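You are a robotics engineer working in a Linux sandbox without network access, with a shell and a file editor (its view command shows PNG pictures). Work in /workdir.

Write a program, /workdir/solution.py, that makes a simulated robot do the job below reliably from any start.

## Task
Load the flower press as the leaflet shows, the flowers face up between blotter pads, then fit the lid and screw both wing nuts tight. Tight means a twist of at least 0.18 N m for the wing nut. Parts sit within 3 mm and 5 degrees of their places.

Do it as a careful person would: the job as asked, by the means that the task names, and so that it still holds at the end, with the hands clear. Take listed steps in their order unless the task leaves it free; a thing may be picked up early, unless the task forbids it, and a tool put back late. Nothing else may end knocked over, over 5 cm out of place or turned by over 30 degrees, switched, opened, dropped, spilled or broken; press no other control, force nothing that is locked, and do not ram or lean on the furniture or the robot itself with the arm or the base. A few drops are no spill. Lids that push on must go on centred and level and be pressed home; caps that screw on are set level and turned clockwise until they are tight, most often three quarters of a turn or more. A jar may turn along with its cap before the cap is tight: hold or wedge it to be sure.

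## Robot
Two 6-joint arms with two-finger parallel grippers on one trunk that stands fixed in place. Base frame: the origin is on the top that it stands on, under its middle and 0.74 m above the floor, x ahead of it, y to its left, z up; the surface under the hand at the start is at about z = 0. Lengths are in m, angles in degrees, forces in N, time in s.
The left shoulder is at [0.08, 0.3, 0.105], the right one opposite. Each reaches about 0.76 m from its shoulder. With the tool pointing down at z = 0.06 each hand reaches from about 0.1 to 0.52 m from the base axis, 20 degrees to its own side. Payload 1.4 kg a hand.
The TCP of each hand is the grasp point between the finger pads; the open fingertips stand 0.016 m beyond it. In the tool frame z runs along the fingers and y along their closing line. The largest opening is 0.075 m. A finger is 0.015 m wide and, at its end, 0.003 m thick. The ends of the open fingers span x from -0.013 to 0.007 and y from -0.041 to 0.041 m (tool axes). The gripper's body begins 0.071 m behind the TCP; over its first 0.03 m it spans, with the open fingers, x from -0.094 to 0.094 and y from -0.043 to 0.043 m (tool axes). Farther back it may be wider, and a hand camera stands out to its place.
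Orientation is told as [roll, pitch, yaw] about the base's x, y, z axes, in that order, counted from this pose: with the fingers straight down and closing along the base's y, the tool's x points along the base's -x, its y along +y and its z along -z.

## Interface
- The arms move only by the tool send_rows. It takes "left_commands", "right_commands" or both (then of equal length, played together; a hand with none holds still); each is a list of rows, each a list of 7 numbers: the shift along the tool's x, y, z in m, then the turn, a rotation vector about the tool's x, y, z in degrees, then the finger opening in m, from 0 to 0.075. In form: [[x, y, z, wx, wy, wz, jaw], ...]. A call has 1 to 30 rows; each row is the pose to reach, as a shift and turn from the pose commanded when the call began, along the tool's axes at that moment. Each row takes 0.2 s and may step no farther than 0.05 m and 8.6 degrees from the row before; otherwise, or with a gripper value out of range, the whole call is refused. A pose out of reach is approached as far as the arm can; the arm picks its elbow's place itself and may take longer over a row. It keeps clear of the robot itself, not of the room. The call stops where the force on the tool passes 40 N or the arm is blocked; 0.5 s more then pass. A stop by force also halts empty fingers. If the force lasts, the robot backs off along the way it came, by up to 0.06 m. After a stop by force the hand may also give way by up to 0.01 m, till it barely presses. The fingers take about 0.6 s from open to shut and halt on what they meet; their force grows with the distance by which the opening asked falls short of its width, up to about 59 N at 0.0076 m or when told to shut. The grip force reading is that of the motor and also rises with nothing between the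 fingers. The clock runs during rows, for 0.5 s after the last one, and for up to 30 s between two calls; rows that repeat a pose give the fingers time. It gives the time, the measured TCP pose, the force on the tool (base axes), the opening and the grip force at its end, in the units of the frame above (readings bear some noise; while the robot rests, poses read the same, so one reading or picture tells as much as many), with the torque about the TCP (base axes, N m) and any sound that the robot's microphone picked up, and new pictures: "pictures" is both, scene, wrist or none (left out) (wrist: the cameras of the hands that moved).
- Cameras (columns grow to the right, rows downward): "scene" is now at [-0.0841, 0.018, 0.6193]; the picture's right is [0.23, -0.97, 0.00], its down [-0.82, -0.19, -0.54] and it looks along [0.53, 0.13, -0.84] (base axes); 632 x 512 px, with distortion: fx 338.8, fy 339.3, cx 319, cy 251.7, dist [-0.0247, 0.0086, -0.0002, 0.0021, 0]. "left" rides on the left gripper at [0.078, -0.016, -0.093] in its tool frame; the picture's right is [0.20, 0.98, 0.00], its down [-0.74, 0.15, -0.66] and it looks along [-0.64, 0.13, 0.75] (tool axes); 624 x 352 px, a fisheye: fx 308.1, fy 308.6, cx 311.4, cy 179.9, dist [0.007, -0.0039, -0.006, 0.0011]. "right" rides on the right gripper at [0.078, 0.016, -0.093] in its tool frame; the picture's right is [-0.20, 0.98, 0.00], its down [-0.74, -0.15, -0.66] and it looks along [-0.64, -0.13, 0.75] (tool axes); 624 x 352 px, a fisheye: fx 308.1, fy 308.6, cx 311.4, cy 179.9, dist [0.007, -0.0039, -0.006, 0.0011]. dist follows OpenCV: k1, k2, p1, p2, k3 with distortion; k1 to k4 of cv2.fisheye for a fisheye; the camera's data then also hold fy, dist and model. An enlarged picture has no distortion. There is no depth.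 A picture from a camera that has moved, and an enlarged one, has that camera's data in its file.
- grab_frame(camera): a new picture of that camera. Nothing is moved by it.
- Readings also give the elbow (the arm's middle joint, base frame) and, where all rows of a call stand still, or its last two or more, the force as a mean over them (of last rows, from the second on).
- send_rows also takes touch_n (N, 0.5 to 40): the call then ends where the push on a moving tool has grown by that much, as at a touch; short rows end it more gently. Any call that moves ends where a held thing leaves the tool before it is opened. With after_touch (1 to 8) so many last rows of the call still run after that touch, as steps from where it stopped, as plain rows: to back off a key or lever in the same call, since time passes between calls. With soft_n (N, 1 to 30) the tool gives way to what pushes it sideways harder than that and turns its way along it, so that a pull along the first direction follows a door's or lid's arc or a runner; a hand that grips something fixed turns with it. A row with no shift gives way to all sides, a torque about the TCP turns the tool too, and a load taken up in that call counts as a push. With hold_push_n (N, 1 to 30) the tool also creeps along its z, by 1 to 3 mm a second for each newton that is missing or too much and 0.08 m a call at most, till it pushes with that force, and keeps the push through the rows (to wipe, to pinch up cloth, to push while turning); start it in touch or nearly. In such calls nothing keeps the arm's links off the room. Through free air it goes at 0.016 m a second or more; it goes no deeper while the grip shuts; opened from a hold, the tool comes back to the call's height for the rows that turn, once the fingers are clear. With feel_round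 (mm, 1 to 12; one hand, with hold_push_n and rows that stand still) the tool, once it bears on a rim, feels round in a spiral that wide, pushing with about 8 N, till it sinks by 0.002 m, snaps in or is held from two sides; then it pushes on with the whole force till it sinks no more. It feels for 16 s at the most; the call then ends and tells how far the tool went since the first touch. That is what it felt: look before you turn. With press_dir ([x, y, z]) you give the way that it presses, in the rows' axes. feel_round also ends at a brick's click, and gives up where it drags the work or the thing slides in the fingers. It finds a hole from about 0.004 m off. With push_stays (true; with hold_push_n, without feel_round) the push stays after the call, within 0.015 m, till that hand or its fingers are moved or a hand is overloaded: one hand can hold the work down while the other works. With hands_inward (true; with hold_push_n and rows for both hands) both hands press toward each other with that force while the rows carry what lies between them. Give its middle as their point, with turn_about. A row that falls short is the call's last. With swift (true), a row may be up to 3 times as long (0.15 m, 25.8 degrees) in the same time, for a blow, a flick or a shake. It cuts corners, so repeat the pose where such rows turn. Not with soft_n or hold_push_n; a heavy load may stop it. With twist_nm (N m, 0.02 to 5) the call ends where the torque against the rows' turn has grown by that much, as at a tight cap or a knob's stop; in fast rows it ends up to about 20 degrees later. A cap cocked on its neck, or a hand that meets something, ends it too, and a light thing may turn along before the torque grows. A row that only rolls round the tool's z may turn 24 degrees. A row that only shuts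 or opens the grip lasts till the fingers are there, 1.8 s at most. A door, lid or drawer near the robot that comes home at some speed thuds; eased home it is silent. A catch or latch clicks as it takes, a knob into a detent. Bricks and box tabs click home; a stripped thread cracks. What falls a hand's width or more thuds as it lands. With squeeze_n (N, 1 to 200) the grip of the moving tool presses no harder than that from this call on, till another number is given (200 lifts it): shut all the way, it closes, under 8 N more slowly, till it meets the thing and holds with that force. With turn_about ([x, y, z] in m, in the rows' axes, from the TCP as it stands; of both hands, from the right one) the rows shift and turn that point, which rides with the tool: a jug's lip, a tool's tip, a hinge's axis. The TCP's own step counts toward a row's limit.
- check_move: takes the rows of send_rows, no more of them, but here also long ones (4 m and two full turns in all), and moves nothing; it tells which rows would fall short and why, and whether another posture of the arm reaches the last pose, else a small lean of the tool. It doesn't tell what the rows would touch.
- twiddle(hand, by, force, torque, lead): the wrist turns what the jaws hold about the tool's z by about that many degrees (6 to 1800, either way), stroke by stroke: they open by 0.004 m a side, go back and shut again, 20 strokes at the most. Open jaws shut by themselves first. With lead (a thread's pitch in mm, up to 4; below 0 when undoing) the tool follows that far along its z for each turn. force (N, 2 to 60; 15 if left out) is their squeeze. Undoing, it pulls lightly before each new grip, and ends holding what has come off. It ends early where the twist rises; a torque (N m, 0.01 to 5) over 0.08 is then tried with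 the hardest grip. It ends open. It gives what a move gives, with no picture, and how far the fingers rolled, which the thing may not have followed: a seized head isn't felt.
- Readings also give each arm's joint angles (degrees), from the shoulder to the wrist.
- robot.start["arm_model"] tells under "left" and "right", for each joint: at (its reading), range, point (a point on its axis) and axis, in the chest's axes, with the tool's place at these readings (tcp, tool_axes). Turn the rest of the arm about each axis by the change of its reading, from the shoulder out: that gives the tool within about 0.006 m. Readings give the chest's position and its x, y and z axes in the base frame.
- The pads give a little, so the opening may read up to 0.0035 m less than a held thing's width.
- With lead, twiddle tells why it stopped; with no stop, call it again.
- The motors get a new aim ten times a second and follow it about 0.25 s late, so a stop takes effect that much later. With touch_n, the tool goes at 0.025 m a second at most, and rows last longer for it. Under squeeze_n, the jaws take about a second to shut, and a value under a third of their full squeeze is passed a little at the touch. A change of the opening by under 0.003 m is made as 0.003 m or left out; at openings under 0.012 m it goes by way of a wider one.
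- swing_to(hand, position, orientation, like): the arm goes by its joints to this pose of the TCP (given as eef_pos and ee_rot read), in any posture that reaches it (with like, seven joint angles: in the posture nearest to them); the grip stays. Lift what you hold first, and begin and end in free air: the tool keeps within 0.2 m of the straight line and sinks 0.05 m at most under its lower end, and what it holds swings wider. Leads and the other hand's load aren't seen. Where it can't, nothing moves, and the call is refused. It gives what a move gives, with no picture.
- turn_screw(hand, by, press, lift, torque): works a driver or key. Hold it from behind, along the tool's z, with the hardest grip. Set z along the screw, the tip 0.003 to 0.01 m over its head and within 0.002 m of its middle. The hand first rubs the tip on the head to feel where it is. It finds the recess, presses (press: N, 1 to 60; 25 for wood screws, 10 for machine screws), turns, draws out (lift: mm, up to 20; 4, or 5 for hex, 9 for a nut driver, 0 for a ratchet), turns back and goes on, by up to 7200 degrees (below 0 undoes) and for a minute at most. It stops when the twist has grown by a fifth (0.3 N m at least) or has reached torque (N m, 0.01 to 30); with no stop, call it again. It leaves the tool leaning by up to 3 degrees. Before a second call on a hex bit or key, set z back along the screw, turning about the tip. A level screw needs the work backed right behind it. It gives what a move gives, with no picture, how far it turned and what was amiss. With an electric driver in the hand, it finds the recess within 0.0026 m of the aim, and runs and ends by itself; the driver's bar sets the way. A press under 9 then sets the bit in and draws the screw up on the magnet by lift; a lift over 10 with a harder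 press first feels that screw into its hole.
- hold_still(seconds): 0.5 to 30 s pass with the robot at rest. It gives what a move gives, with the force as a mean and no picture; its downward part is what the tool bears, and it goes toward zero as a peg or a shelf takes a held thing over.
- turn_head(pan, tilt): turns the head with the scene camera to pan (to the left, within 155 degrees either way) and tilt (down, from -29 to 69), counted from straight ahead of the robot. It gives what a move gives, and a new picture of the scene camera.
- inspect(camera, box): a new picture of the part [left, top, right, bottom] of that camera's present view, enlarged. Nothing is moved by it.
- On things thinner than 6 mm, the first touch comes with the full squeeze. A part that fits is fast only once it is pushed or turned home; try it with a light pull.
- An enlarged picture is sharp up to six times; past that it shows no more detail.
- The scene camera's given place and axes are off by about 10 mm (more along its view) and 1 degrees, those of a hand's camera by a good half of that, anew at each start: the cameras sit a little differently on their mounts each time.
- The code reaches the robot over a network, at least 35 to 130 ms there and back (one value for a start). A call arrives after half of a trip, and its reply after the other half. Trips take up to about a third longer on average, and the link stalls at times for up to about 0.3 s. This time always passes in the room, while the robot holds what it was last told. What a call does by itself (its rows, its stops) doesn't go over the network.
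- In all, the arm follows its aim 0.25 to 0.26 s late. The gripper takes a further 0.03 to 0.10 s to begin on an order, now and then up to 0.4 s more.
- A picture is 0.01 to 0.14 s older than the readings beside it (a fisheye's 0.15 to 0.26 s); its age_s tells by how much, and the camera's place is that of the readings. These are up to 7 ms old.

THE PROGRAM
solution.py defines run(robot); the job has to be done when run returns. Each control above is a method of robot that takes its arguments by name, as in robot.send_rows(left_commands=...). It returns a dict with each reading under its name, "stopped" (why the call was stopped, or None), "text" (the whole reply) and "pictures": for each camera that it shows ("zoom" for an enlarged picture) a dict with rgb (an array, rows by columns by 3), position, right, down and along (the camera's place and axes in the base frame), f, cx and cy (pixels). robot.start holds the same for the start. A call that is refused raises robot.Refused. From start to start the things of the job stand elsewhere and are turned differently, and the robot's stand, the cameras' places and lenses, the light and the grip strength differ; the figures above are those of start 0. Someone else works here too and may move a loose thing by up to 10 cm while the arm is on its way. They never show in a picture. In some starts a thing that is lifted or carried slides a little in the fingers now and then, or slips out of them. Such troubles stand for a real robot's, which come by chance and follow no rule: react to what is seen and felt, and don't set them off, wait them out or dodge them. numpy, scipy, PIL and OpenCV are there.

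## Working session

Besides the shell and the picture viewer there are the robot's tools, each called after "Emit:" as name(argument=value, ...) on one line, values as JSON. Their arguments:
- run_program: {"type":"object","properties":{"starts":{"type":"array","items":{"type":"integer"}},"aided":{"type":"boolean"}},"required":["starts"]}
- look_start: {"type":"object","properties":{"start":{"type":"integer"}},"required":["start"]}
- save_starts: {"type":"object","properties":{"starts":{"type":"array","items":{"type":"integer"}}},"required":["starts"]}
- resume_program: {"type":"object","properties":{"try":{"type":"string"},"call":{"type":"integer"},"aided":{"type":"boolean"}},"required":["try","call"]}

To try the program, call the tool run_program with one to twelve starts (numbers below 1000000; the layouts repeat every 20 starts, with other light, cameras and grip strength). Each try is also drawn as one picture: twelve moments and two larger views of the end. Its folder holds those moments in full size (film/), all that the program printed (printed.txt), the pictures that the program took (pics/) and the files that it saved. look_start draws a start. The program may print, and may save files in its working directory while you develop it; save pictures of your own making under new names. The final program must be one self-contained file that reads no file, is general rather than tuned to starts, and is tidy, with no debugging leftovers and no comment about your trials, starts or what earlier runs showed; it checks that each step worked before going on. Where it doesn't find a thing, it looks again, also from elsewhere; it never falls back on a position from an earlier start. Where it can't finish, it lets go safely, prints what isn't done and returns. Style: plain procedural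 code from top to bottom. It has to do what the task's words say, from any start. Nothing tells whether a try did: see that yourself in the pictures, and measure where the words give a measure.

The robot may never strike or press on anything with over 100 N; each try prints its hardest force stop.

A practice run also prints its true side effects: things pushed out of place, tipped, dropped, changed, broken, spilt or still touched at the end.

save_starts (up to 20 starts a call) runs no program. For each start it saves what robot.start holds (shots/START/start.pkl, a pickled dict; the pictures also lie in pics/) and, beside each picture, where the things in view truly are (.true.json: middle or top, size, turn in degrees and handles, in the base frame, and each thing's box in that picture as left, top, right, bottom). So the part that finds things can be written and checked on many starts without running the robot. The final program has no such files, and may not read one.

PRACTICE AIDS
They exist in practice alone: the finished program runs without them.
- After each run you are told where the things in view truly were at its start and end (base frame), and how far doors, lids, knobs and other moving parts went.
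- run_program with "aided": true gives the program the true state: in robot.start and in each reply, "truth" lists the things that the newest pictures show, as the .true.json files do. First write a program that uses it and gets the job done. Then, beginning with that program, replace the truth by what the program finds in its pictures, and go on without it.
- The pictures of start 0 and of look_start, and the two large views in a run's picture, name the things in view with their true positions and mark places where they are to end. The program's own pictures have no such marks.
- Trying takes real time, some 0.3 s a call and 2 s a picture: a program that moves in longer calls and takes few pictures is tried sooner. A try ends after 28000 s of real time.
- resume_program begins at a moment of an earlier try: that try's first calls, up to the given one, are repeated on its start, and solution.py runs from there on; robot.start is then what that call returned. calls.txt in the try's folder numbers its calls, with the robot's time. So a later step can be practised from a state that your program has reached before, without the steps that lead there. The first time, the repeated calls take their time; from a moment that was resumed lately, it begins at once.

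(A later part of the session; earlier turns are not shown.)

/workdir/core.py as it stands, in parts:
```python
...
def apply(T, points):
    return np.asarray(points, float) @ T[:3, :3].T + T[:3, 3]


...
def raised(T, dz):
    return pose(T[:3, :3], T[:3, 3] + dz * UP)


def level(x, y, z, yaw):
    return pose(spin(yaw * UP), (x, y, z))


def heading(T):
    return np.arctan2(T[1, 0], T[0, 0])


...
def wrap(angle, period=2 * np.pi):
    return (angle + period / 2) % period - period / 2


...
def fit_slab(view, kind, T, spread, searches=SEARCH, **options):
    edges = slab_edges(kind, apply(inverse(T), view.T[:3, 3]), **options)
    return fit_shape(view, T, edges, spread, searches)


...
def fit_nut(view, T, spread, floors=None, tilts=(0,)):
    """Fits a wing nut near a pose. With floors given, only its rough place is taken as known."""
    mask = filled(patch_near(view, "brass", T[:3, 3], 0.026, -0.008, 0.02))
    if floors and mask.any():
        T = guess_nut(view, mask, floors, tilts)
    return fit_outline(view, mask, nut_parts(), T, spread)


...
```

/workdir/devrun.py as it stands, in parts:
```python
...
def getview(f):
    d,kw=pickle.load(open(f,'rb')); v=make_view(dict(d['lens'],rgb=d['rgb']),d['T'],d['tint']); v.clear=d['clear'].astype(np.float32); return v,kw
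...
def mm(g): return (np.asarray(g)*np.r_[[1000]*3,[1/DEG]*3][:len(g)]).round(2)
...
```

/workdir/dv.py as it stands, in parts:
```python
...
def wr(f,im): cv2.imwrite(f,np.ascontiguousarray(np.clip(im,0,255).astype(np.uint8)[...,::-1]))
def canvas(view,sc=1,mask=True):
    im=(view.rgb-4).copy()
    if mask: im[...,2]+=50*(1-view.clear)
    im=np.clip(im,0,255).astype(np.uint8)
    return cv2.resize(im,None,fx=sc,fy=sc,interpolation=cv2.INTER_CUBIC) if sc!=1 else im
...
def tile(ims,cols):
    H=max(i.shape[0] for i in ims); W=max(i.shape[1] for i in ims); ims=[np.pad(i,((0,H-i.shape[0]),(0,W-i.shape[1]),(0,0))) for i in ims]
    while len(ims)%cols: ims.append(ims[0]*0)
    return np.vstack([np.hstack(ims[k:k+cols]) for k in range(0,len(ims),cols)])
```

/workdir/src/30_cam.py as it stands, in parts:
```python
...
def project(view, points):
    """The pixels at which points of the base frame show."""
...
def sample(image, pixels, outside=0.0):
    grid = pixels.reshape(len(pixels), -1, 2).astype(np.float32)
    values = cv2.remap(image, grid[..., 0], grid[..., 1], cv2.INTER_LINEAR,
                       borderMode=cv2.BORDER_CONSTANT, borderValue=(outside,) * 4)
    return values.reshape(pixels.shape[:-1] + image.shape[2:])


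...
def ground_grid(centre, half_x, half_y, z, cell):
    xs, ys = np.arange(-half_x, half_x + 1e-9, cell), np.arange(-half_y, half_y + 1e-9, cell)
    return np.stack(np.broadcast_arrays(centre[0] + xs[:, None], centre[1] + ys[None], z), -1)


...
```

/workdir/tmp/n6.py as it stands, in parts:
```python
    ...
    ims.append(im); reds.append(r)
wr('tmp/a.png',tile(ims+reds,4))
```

```bash
cd /workdir && grep -vE "glide|miss|\] nut |width" runs/028_start0/dbg.txt | cut -c1-170 | awk -F'[][ ]' '$2>645' | awk '!/push/ || ++k%3==0' | head -90; grep -E "\] nut " runs/028_start0/dbg.txt | awk -F'[][ ]' '$2>590' | cut -c1-130 | head -40
```

```text
[648 3826s]    push 5.5 yaw -21.9 0.0137 [3.2, -3.9, 16.1] [0.14, -0.04, 0.13] [323.81  38.54  91.8 ]
[651 3841s]    push 5.5 yaw -32.8 0.0137 [3.4, -3.6, 15.7] [0.16, -0.06, 0.11] [323.59  38.26  91.83]
[654 3856s]    push 5.5 yaw -43.7 0.0137 [1.9, -2.3, 14.7] [0.08, -0.04, 0.13] [323.21  38.25  92.  ]
[660 3883s] !! call 660 send_rows stopped in row 4 (left hand): the torque grew by the amount asked; the commanded pose is now the measured one []
[660 3883s] turned False 181 z 88.2 0.0327 [0.0, 0.7, 0.0] [-0.02, 0.02, -0.14] [322.93  40.94  93.25]
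[671 3917s]    push 4.5 yaw 23.6 0.0327 [0.2, 0.3, 12.1] [-0.16, -0.16, 0.13] [321.73  41.    90.77]
[674 3931s]    push 5.5 yaw 12.0 0.0327 [1.2, -2.4, 15.2] [-0.09, -0.1, 0.08] [321.76  40.84  90.64]
[677 3945s]    push 5.5 yaw 0.4 0.0327 [3.0, -3.9, 15.3] [0.07, -0.09, 0.14] [321.59  40.82  90.61]
[680 3958s]    push 5.5 yaw -10.8 0.0327 [2.1, -4.1, 14.7] [0.12, -0.09, 0.1] [321.3   40.97  90.72]
[683 3971s]    push 5.5 yaw -21.9 0.0327 [1.9, -4.3, 15.0] [0.13, -0.08, 0.15] [321.35  40.65  90.58]
[686 3983s]    push 5.5 yaw -32.5 0.0327 [2.5, -3.2, 14.6] [0.07, -0.09, 0.11] [321.26  40.79  90.61]
[696 4056s] turned True 185 z 88.0 0.0137 [-1.7, 2.5, -0.5] [-0.03, -0.02, 0.06] [322.42  39.83  91.78]
[704 4132s] turned True 180 z 87.5 0.0129 [-5.0, 5.4, -0.1] [-0.04, -0.04, 0.12] [322.72  39.2   90.5 ]
[713 4183s] turned True 111 z 87.0 0.0327 [-2.1, 2.9, -0.1] [-0.17, -0.1, 0.04] [322.73  39.67  90.26]
[721 4253s] turned True 182 z 86.7 0.0327 [-1.9, 0.7, 0.2] [0.11, 0.1, 0.01] [324.46  39.54  89.09]
[729 4318s] turned True 181 z 86.2 0.0327 [-3.2, 4.3, 0.0] [-0.24, -0.11, 0.06] [323.48  38.55  89.76]
[736 4357s] !! call 736 send_rows stopped in row 13 (left hand): the torque grew by the amount asked; the commanded pose is now the measured one []
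[736 4357s] turned False 181 z 85.7 0.0327 [-1.0, 1.5, 0.6] [-0.3, -0.03, -0.21] [324.76  39.04  88.75]
[743 4379s]    push 3.5 yaw -10.3 0.0327 [0.0, 0.7, 10.7] [0.17, -0.05, 0.19] [325.43  39.74  88.73]
[746 4400s]    push 5.0 yaw -17.4 0.0327 [-1.3, 0.8, 9.9] [0.21, -0.05, 0.23] [325.28  39.62  88.69]
[749 4423s]    push 5.5 yaw -27.0 0.0327 [0.5, -2.1, 12.9] [0.22, -0.12, 0.19] [324.87  39.27  88.55]
[752 4443s]    push 5.5 yaw -37.2 0.0327 [0.0, -1.0, 12.7] [0.11, -0.03, 0.12] [324.41  39.17  88.72]
[755 4460s]    push 5.5 yaw -47.8 0.0327 [-1.2, -0.5, 13.0] [0.02, -0.11, 0.14] [324.23  38.86  88.51]
[758 4478s]    push 5.5 yaw -58.6 0.0327 [-0.2, -1.9, 13.6] [-0.04, -0.18, 0.15] [324.88  38.27  88.63]
[761 4494s]    push 5.5 yaw -69.0 0.0327 [1.0, -1.3, 14.4] [-0.11, -0.08, 0.16] [324.75  37.46  88.64]
[771 4525s] !! call 771 send_rows stopped in row 3 (left hand): the torque grew by the amount asked; the commanded pose is now the measured one []
[771 4525s] turned False 152 z 85.3 0.0137 [0.4, 0.9, 1.6] [-0.11, -0.02, -0.32] [325.85  41.05  88.84]
[779 4553s]    push 4.0 yaw 10.1 0.0137 [0.4, -1.5, 11.7] [0.07, -0.03, 0.23] [324.47  40.7   89.3 ]
[782 4572s]    push 5.5 yaw -0.2 0.0133 [3.0, -2.4, 14.4] [0.03, -0.06, 0.04] [324.82  40.69  88.87]
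[785 4591s]    push 5.5 yaw -11.9 0.0129 [2.6, -4.2, 14.6] [0.11, -0.05, 0.15] [324.65  40.62  88.43]
[790 4611s] CHECKPOINT nut_1_1_790
[790 4611s] SCREW -1 True
[792 4613s] press 0.00 0 [0. 0. 0. 0. 0. 0.]
[792 4613s] press 0.00 0 [0. 0. 0. 0. 0. 0.]
[798 4619s] press 0.91 53 [ 6.13 -0.08 -0.14 -0.    0.02  1.55]
[808 4641s]    push 3.5 yaw 4.9 0.0137 [1.8, -0.8, 12.2] [0.02, 0.0, 0.18] [408.44 183.85  88.25]
[811 4660s]    push 5.0 yaw -2.8 0.0137 [2.1, -0.3, 12.9] [-0.03, -0.03, 0.12] [408.33 183.75  87.52]
[814 4681s]    push 5.5 yaw -14.5 0.0129 [2.5, -0.9, 13.6] [0.06, -0.01, 0.13] [407.87 183.56  86.88]
[817 4705s]    push 5.5 yaw -23.7 0.0129 [0.1, -0.5, 11.2] [-0.01, -0.12, 0.23] [408.15 183.73  86.68]
[820 4725s]    push 5.5 yaw -32.1 0.0129 [-0.3, -0.4, 10.5] [0.03, -0.09, 0.32] [409.77 183.09  86.8 ]
[824 4744s] CHECKPOINT nut_-1_1_824
[826 4748s] press 0.93 55 [-0.56  0.79  0.32 -0.07  0.09 -0.22]
[826 4748s] end nut 0.98 0.92 [ -0.6   -1.54 -10.53]
[826 4748s] end nut 0.99 1.00 [ -0.29  -0.23 -11.57]
[826 4748s] end lid 0.95 [-0.99  1.06  0.57 -0.36  0.11  0.32]
[827 4752s] end cpu 15.841692453
[596 3601s] nut 0.98 1.00 [  -1.13   -1.39    0.38   -0.38    0.29 -178.16] [328.96 203.25  84.82] yaw 72
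[603 3646s] nut 0.97 0.89 [ 1.92 -0.8   0.34  0.03 -0.09 21.75] [328.37 203.68  84.57] yaw 19
[605 3649s] nut 0.93 0.78 [0.34 0.07 0.39 0.22 0.03 3.63] [328.71 203.75  84.62] yaw 22
[623 3721s] nut 0.99 1.00 [-0.43  0.67  0.55  0.05 -0.19 43.83] [322.1   38.29  89.02] yaw 44
[626 3727s] nut 0.98 0.97 [ 0.27 -0.42  0.34  0.28  0.12  1.12] [322.37  37.87  88.81] yaw 45
[632 3747s] nut 0.98 0.94 [-0.99 -0.51  0.31  0.22 -0.08  0.02] [321.32  38.72  88.73] yaw 28
[658 3868s] nut 0.99 0.99 [  0.16  -0.58   0.49   0.16  -0.27 179.08] [321.61  38.92  88.72] yaw 136
[664 3890s] nut 0.99 0.96 [-1.02 -0.5   0.58  0.2  -0.24 -0.02] [321.08  39.9   88.77] yaw 120
[666 3893s] nut 0.99 0.95 [-0.63 -0.01  0.62  0.15 -0.22 -0.14] [320.45  39.89  88.8 ] yaw 120
[692 4004s] nut 0.98 1.00 [-0.5   0.25  0.31  0.05 -0.24 -0.56] [321.12  40.19  88.3 ] yaw 50
[700 4084s] nut 0.99 1.00 [  -0.65   -1.08    0.39    0.56    0.   -174.4 ] [321.94  38.91  87.87] yaw 51
[708 4143s] nut 1.00 1.00 [  -1.99   -0.28    0.38   -0.01    0.34 -164.93] [321.51  39.69  87.36] yaw 66
[710 4148s] nut 0.99 0.87 [-0.43 -0.23  0.64  0.04 -0.26  2.68] [321.08  39.47  87.62] yaw 69
[717 4194s] nut 0.99 0.95 [  -0.27    0.44    0.46   -0.04    0.26 -179.34] [322.84  40.47  87.13] yaw 138
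[725 4264s] nut 0.99 0.95 [  -1.33    0.12    0.47   -0.02    0.23 -179.43] [323.05  39.49  86.63] yaw 137
[733 4328s] nut 1.00 0.95 [  -0.03    0.34    0.55   -0.02    0.33 -179.59] [324.25  39.65  86.22] yaw 137
[740 4365s] nut 0.99 0.89 [-0.52 -0.62  0.66  0.21 -0.3  -0.34] [323.39  38.6   86.16] yaw 81
[766 4511s] nut 0.98 0.94 [-0.08  1.33  0.33  0.26 -0.22 -0.01] [323.85  40.38  85.66] yaw 17
[768 4513s] nut 0.98 0.97 [-0.6  -0.23  0.3   0.25 -0.19 -0.33] [323.25  40.15  85.63] yaw 17
[775 4532s] nut 0.99 0.97 [-0.05  0.73  0.34  0.26 -0.16  3.34] [323.95  41.33  85.66] yaw 17
[800 4622s] nut 0.92 0.60 [-6.68  1.48  0.02  0.15 -0.01 -0.8 ] [401.56 184.42  84.19] yaw -1
[803 4626s] nut 1.00 0.93 [ 6.79 -1.09  0.46 -0.18 -0.06  6.89] [408.35 183.33  84.63] yaw 6
[805 4628s] nut 0.98 0.95 [0.02 0.2  0.38 0.52 0.06 3.06] [408.36 183.54  84.55] yaw 9
```

View /workdir/runs/028_start0/film.png

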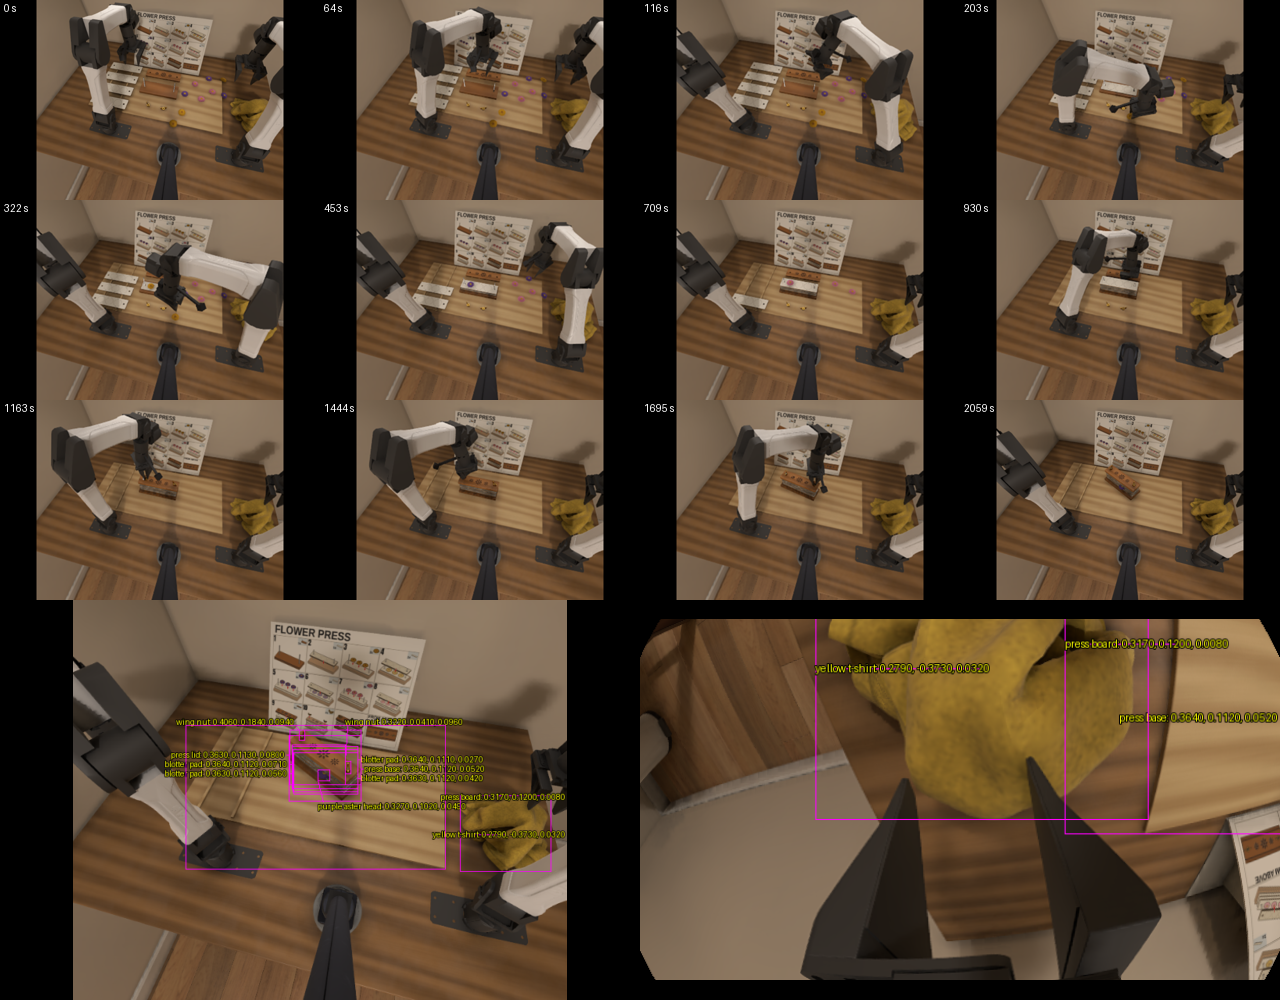

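```bash
cd /workdir && cat > tmp/nv.py <<'EOF'
import sys; sys.path.insert(0,"/workdir")
from devrun import *
run=sys.argv[1]; ims=[]
for c in sys.argv[2:]:
    g=sorted(glob.glob('runs/%s/views/%04d_*.pkl'%(run,int(c))))[0]
    v,kw=getview(g); p=kw['T'][:3,3]
    grid=ground_grid(p,0.04,0.04,0.086,0.0003)[::-1,::-1]
    im=np.clip(sample(v.rgb,project(v,grid))*1.3,0,255).astype(np.uint8).copy(); cv2.putText(im,c,(5,20),0,.6,(255,255,255),2); ims.append(im)
wr('tmp/a.png',tile(ims,6))
EOF
python3 tmp/nv.py 028_start0 605 623 632 658 692 700 708 717 725 733 740 766 775 803; grep -E "push|turned" runs/028_start0/dbg.txt | cut -c1-130 | awk -F'[][ ]' '$2>770' | head -36
```

```text
[771 4525s] turned False 152 z 85.3 0.0137 [0.4, 0.9, 1.6] [-0.11, -0.02, -0.32] [325.85  41.05  88.84]
[778 4547s]    push 3.5 yaw 12.3 0.0137 [-0.7, 0.1, 12.7] [-0.04, -0.03, 0.19] [324.26  40.43  89.42]
[779 4553s]    push 4.0 yaw 10.1 0.0137 [0.4, -1.5, 11.7] [0.07, -0.03, 0.23] [324.47  40.7   89.3 ]
[780 4560s]    push 4.5 yaw 7.5 0.0137 [-0.4, -0.5, 10.6] [0.01, -0.04, 0.16] [324.68  40.96  89.1 ]
[781 4566s]    push 5.0 yaw 4.1 0.0133 [3.0, -2.7, 13.0] [0.0, -0.05, 0.15] [324.59  40.53  89.08]
[782 4572s]    push 5.5 yaw -0.2 0.0133 [3.0, -2.4, 14.4] [0.03, -0.06, 0.04] [324.82  40.69  88.87]
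[783 4578s]    push 5.5 yaw -4.6 0.0129 [2.5, -3.0, 14.8] [0.06, -0.02, 0.07] [324.7   40.39  88.56]
[784 4585s]    push 5.5 yaw -8.4 0.0129 [2.4, -4.0, 14.3] [0.17, -0.07, 0.14] [324.71  40.47  88.55]
[785 4591s]    push 5.5 yaw -11.9 0.0129 [2.6, -4.2, 14.6] [0.11, -0.05, 0.15] [324.65  40.62  88.43]
[786 4596s]    push 5.5 yaw -15.2 0.0129 [3.1, -4.2, 13.6] [0.04, -0.04, 0.28] [324.65  40.53  88.43]
[787 4602s]    push 5.5 yaw -16.8 0.0129 [2.5, -4.8, 14.9] [-0.05, -0.02, 0.5] [324.33  40.44  88.42]
[808 4641s]    push 3.5 yaw 4.9 0.0137 [1.8, -0.8, 12.2] [0.02, 0.0, 0.18] [408.44 183.85  88.25]
[809 4648s]    push 4.0 yaw 2.9 0.0137 [-0.5, 0.2, 12.1] [-0.05, -0.01, 0.19] [408.44 183.83  88.04]
[810 4654s]    push 4.5 yaw 0.2 0.0137 [2.0, -0.7, 11.0] [0.03, 0.02, 0.15] [408.42 183.98  87.83]
[811 4660s]    push 5.0 yaw -2.8 0.0137 [2.1, -0.3, 12.9] [-0.03, -0.03, 0.12] [408.33 183.75  87.52]
[812 4667s]    push 5.5 yaw -6.8 0.0133 [0.4, -0.5, 10.2] [0.04, -0.01, 0.07] [408.38 183.8   87.21]
[813 4674s]    push 5.5 yaw -11.0 0.0129 [2.1, -0.9, 11.6] [0.11, 0.05, -0.01] [408.3  183.67  86.99]
[814 4681s]    push 5.5 yaw -14.5 0.0129 [2.5, -0.9, 13.6] [0.06, -0.01, 0.13] [407.87 183.56  86.88]
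[815 4689s]    push 5.5 yaw -17.7 0.0129 [1.5, -1.6, 11.4] [0.04, -0.09, 0.17] [407.9  183.63  86.88]
[816 4697s]    push 5.5 yaw -20.8 0.0129 [-0.6, -1.1, 10.8] [0.02, -0.09, 0.24] [407.9  183.63  86.78]
[817 4705s]    push 5.5 yaw -23.7 0.0129 [0.1, -0.5, 11.2] [-0.01, -0.12, 0.23] [408.15 183.73  86.68]
[818 4712s]    push 5.5 yaw -26.7 0.0129 [0.7, -1.3, 12.2] [0.06, -0.16, 0.23] [408.52 183.75  86.68]
[819 4719s]    push 5.5 yaw -29.3 0.0129 [0.0, 0.2, 11.0] [-0.05, -0.03, 0.21] [408.9  183.44  86.69]
[820 4725s]    push 5.5 yaw -32.1 0.0129 [-0.3, -0.4, 10.5] [0.03, -0.09, 0.32] [409.77 183.09  86.8 ]
[821 4733s]    push 5.5 yaw -33.1 0.0129 [-0.3, -0.3, 10.2] [-0.05, -0.15, 0.53] [409.8  182.98  86.81]
```

View /workdir/tmp/a.png

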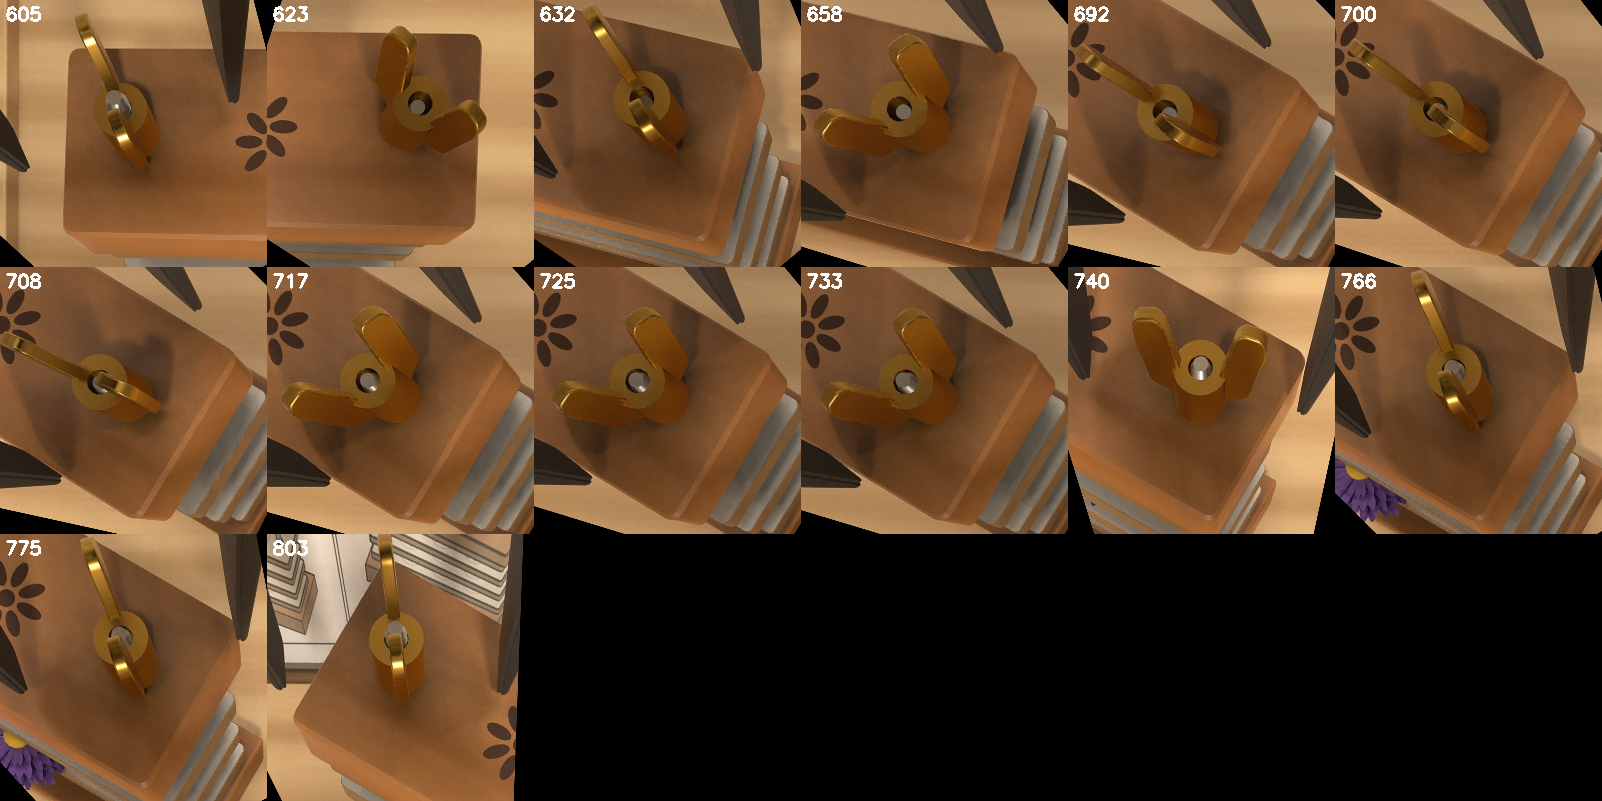

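```bash
cd /workdir && cat > tmp/rv.py <<'EOF'
import sys; sys.path.insert(0,"/workdir")
from devrun import *
run=sys.argv[1]; ims=[]
for c in sys.argv[2:]:
    g=sorted(glob.glob('runs/%s/views/%04d_*.pkl'%(run,int(c))))[0]
    v,kw=getview(g); im=canvas(v,mask=False); s=400/max(im.shape[:2]); im=cv2.resize(im,None,fx=s,fy=s,interpolation=cv2.INTER_AREA)
    im=np.clip(im*1.25,0,255).astype(np.uint8); cv2.putText(im,c,(5,20),0,.6,(255,255,255),2); ims.append(im)
wr('tmp/a.png',tile(ims,4))
EOF
python3 tmp/rv.py 028_start0 621 692 733 740 766 775 798 826; ls runs/028_start0/film | head -30
```

```text
00_0s.png
01_64s.png
02_116s.png
03_203s.png
04_322s.png
05_453s.png
06_709s.png
07_930s.png
08_1163s.png
09_1444s.png
10_1695s.png
11_2059s.png
```

View /workdir/tmp/a.png

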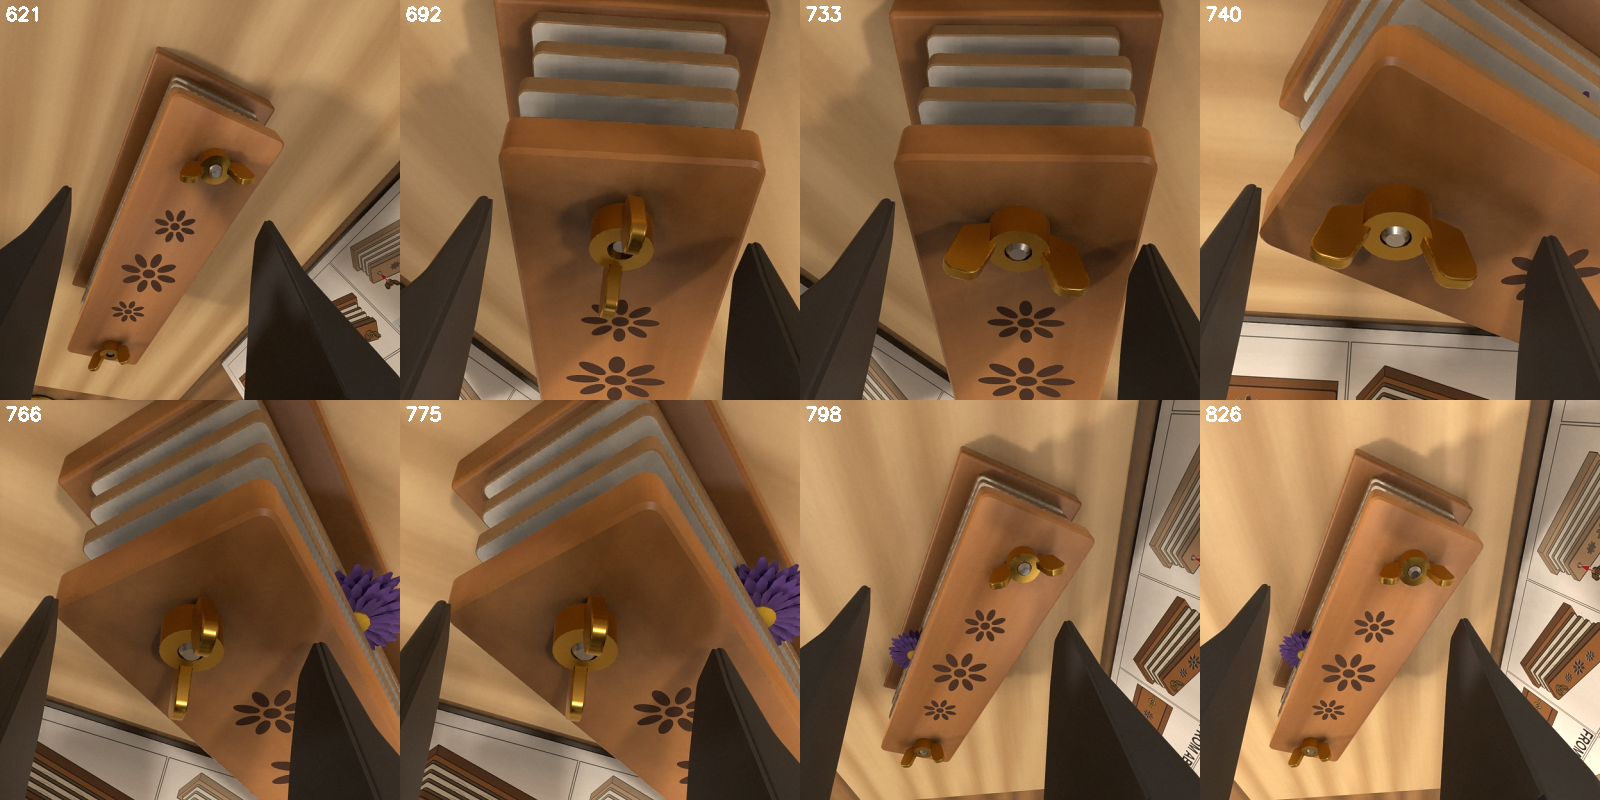

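```bash
cd /workdir && cat > tmp/ny.py <<'EOF'
import sys; sys.path.insert(0,"/workdir")
from devrun import *
core.dbg=lambda *a:None
for c,zs in ((621,(0.089,0.0846)),(798,(0.0855,0.0846)),(826,(0.0855,0.0846))):
    g=sorted(glob.glob('runs/028_start0/views/%04d_*press.pkl'%c))[0]
    v,kw=getview(g); P=kw['T']
    lid=fit_slab(v,'lid',raised(P,kw['stack']),LOOSE,WIDE_SEARCH,holes=False)
    out=[c,'lid %.2f yaw %.1f'%(lid.share,heading(lid.T)/DEG),'ends',mm(apply(lid.T,[(BOLT_X,0,0),(-BOLT_X,0,0)])[:,2])]
    for side,z in zip((1,-1),zs):
        p=apply(lid.T,(side*BOLT_X,0,0)); f=fit_nut(v,level(p[0],p[1],z,0),THREADED,floors=[z])
        out+=['| %d c%.2f s%.2f rel %.1f'%(side,f.cover,f.snug,wrap(heading(f.T)-heading(lid.T),np.pi)/DEG%180)]
    print(*out)
EOF
python3 tmp/ny.py; grep -vE "glide|miss|\] nut |width" runs/023_start0/dbg.txt | cut -c1-150 | tail -42
```

```text
621 lid 0.95 yaw -92.3 ends [89.11 85.06] | 1 c0.97 s0.99 rel 133.9 | -1 c0.98 s0.94 rel 111.8
798 lid 0.90 yaw -120.6 ends [86.85 85.8 ] | 1 c0.97 s1.00 rel 123.7 | -1 c0.99 s1.00 rel 127.1
826 lid 0.93 yaw -120.4 ends [87.12 86.01] | 1 c0.98 s0.94 rel 128.3 | -1 c0.98 s1.00 rel 111.9
[724 1702s] push 9 F [0.5, -1.6, 20.5] M [-0.02, -0.02, 0.66] w 0.0133 lag [ 0.2  4.5  4.2 -0.8 -0.2 -4.3] yaw -37.1 [341.6   42.43  83.87]
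[725 1703s]      T [('base', [0.341, 0.125, 0.052], -90.0, 0, [0.008, 0.096]), (' lid', [0.342, 0.124, 0.08], -90.0, 0, [0.073, 0.086]), (' nut', [0.3
[726 1708s] unloaded F [-0.1, 1.0, 0.5] M [-0.03, 0.01, 0.14] w 0.0133 lag [ 0.2  0.3 -0.1  0.1  0.1 -0.3] yaw -37.1 [341.64  42.28  85.93]
[727 1714s] open F [0.4, -1.1, 2.0] M [-0.04, 0.06, 0.04] w 0.0597 lag [ 0.   0.3  0.1  0.1  0.8 -0.4] yaw -37.2 [340.94  39.71  87.16]
[728 1717s] CHECKPOINT round3
[730 1720s] press 0.25 14 [ 0.01 -1.46  0.02  0.    0.01  3.27]
[730 1720s] press 0.82 28 [12.56 -1.31  0.07  0.    0.    3.42]
[736 1726s] press 1.00 58 [-0.08  0.42  0.2  -0.07 -0.   -0.41]
[736 1726s]      T [('base', [0.346, 0.132, 0.052], -89.0, 0, [0.008, 0.096]), (' lid', [0.347, 0.132, 0.08], -88.0, 0, [0.074, 0.087]), (' nut', [0.3
[742 1740s] gripped F [-1.1, 1.3, 0.0] M [-0.1, -0.07, -0.01] w 0.0327 lag [-0.   0.  -0.4  0.2 -0.  -0.2] yaw 40.0 [347.48 216.16  89.28]
[743 1744s] press 12 F [0.3, -0.7, 14.8] M [0.05, 0.0, 0.03] w 0.0327 lag [ 0.   3.5  2.8  0.2  0.  -0. ] yaw 40.1 [346.62 216.54  87.01]
[744 1747s] press 25 F [-0.9, 0.5, 25.6] M [-0.04, -0.21, 0.01] w 0.0327 lag [ 0.   5.3  4.4  0.4  0.1 -0. ] yaw 40.1 [344.5  217.16  80.97]
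[745 1751s] push 3 F [0.4, -1.0, 25.6] M [-0.02, -0.13, 0.2] w 0.0327 lag [ 0.1  5.2  4.4  0.1 -0.1 -1.2] yaw 38.6 [344.85 217.72  80.95]
[746 1755s] push 4 F [0.2, -0.5, 25.1] M [0.02, -0.15, 0.29] w 0.0327 lag [ 0.1  5.1  4.5 -0.1 -0.2 -2.2] yaw 37.2 [344.95 218.06  80.93]
[747 1758s] push 5 F [-0.4, -0.8, 24.2] M [-0.02, -0.12, 0.48] w 0.0327 lag [ 0.   5.   4.6 -0.3 -0.3 -3.3] yaw 35.8 [344.91 217.66  80.72]
[748 1760s]      T [('base', [0.346, 0.133, 0.052], -88.0, 0, [0.008, 0.096]), (' lid', [0.347, 0.132, 0.08], -88.0, 0, [0.074, 0.086]), (' nut', [0.3
[749 1763s] push 6 F [-0.5, -0.6, 23.7] M [-0.06, -0.14, 0.46] w 0.0327 lag [ 0.   4.9  4.7 -0.4 -0.3 -3.2] yaw 33.4 [344.95 217.46  80.39]
[750 1768s] push 7 F [1.0, -1.1, 24.1] M [-0.03, -0.14, 0.51] w 0.0327 lag [ 0.2  4.8  4.8 -0.4 -0.3 -3.1] yaw 29.9 [345.16 217.57  80.39]
[751 1773s] push 8 F [0.1, -0.3, 24.8] M [-0.2, -0.19, 0.28] w 0.0327 lag [ 0.2  4.9  4.8 -0.1 -0.2 -2.2] yaw 24.6 [346.1  217.69  80.72]
[752 1774s]      T [('base', [0.346, 0.133, 0.052], -89.0, 0, [0.008, 0.096]), (' lid', [0.346, 0.132, 0.079], -88.0, 0, [0.073, 0.086]), (' nut', [0.
[753 1782s] !! call 753 send_rows stopped in row 4 (left hand): the held thing left the tool; the commanded pose is now the measured one []
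[753 1782s] push 9 F [1.0, 0.1, 4.6] M [-0.09, 0.08, 0.0] w 0.0133 lag [0.4 5.1 5.1 0.7 0.7 1.2] yaw 16.7 [348.87 216.3   82.91]
[754 1788s] push 10 F [2.4, 0.4, 4.1] M [0.02, 0.12, 0.23] w 0.0133 lag [ 0.4  4.9  5.5  0.1  0.5 -0.9] yaw 8.3 [349.02 216.3   83.69]
[755 1794s] push 11 F [1.2, -0.6, 3.3] M [0.14, 0.18, 0.18] w 0.0133 lag [ 0.5  4.9  5.6  0.1  0.7 -0.9] yaw -1.1 [349.13 216.22  83.87]
[756 1795s]      T [('base', [0.346, 0.133, 0.052], -89.0, 0, [0.008, 0.096]), (' lid', [0.346, 0.133, 0.079], -88.0, 1, [0.071, 0.086]), (' nut', [0.
[757 1801s] push 12 F [3.9, -2.0, 4.5] M [0.21, 0.16, 0.2] w 0.0133 lag [ 0.5  4.9  5.6  0.   0.7 -0.7] yaw -11.7 [348.94 215.81  84.05]
[758 1807s] push 13 F [0.9, -1.9, 4.7] M [0.18, -0.04, 0.16] w 0.0133 lag [ 0.3  4.9  5.6  0.2  0.5 -1. ] yaw -23.1 [348.93 215.41  83.62]
[759 1813s] push 14 F [0.5, -1.8, 5.1] M [0.13, -0.08, 0.34] w 0.0133 lag [ 0.4  5.1  5.4  0.3  0.5 -1.7] yaw -34.7 [350.14 215.06  83.96]
[760 1814s]      T [('base', [0.345, 0.133, 0.052], -89.0, 0, [0.008, 0.096]), (' lid', [0.346, 0.134, 0.079], -89.0, 1, [0.071, 0.086]), (' nut', [0.
[761 1820s] push 15 F [-1.5, -0.7, 3.8] M [0.15, -0.17, 0.26] w 0.0141 lag [ 0.4  5.3  5.3  0.3  0.6 -1.2] yaw -47.8 [349.14 215.39  84.31]
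[762 1825s] push 16 F [-2.4, 0.1, 2.6] M [0.11, -0.18, 0.13] w 0.0137 lag [ 0.5  5.6  5.   0.3  0.6 -0.4] yaw -62.6 [348.47 216.24  84.98]
[763 1831s] push 17 F [-5.4, 1.0, 1.3] M [0.04, 0.01, 0.41] w 0.0133 lag [ 0.4  6.1  4.6  0.8  0.1 -1.5] yaw -77.4 [347.98 216.98  85.44]
[764 1832s]      T [('base', [0.342, 0.135, 0.052], -91.0, 0, [0.008, 0.096]), (' lid', [0.343, 0.135, 0.079], -92.0, 0, [0.073, 0.086]), (' nut', [0.
[765 1839s] push 18 F [-5.2, 1.5, 1.7] M [-0.01, -0.02, 0.42] w 0.0133 lag [ 0.5  6.2  4.4  0.5 -0.2 -1.6] yaw -93.0 [346.44 219.33  85.37]
[766 1840s]      T [('base', [0.319, 0.14, 0.052], -107.0, 0, [0.008, 0.096]), (' lid', [0.32, 0.14, 0.079], -107.0, 0, [0.073, 0.086]), (' nut', [0.2
[767 1845s] unloaded F [-1.3, -0.9, -6.8] M [0.1, -0.03, 0.08] w 0.0129 lag [0.4 3.  2.6 0.1 0.3 0.7] yaw -93.7 [359.23 214.8  114.2 ]
[768 1848s] open F [-1.2, 0.1, -3.5] M [0.04, 0.03, 0.06] w 0.0597 lag [0.3 3.8 2.9 0.2 0.2 0.7] yaw -93.7 [360.22 214.46 119.86]
[772 1855s] press 0.00 0 [0. 0. 0. 0. 0. 0.]
[772 1855s] press 0.15 9 [-1.36  4.78 -0.05 -0.   -0.01 -2.04]
[778 1862s] press 1.00 58 [ 1.21  0.93  0.19 -0.04  0.05  0.39]
[778 1862s]      T [('base', [0.334, 0.145, 0.052], -108.0, 0, [0.008, 0.096]), (' lid', [0.335, 0.145, 0.08], -108.0, 0, [0.074, 0.087]), (' nut', [0
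[778 1862s] end cpu 11.922337906
```

```bash
cd /workdir && wc -l src/*.py
```

```text
    56 src/00_head.py
    80 src/10_geom.py
   345 src/20_arm.py
   138 src/30_cam.py
   147 src/40_edges.py
   190 src/45_small.py
   211 src/50_calib.py
   231 src/55_bench.py
   222 src/60_slabs.py
   206 src/70_flowers.py
   339 src/80_nuts.py
    63 src/90_run.py
  2228 total
```

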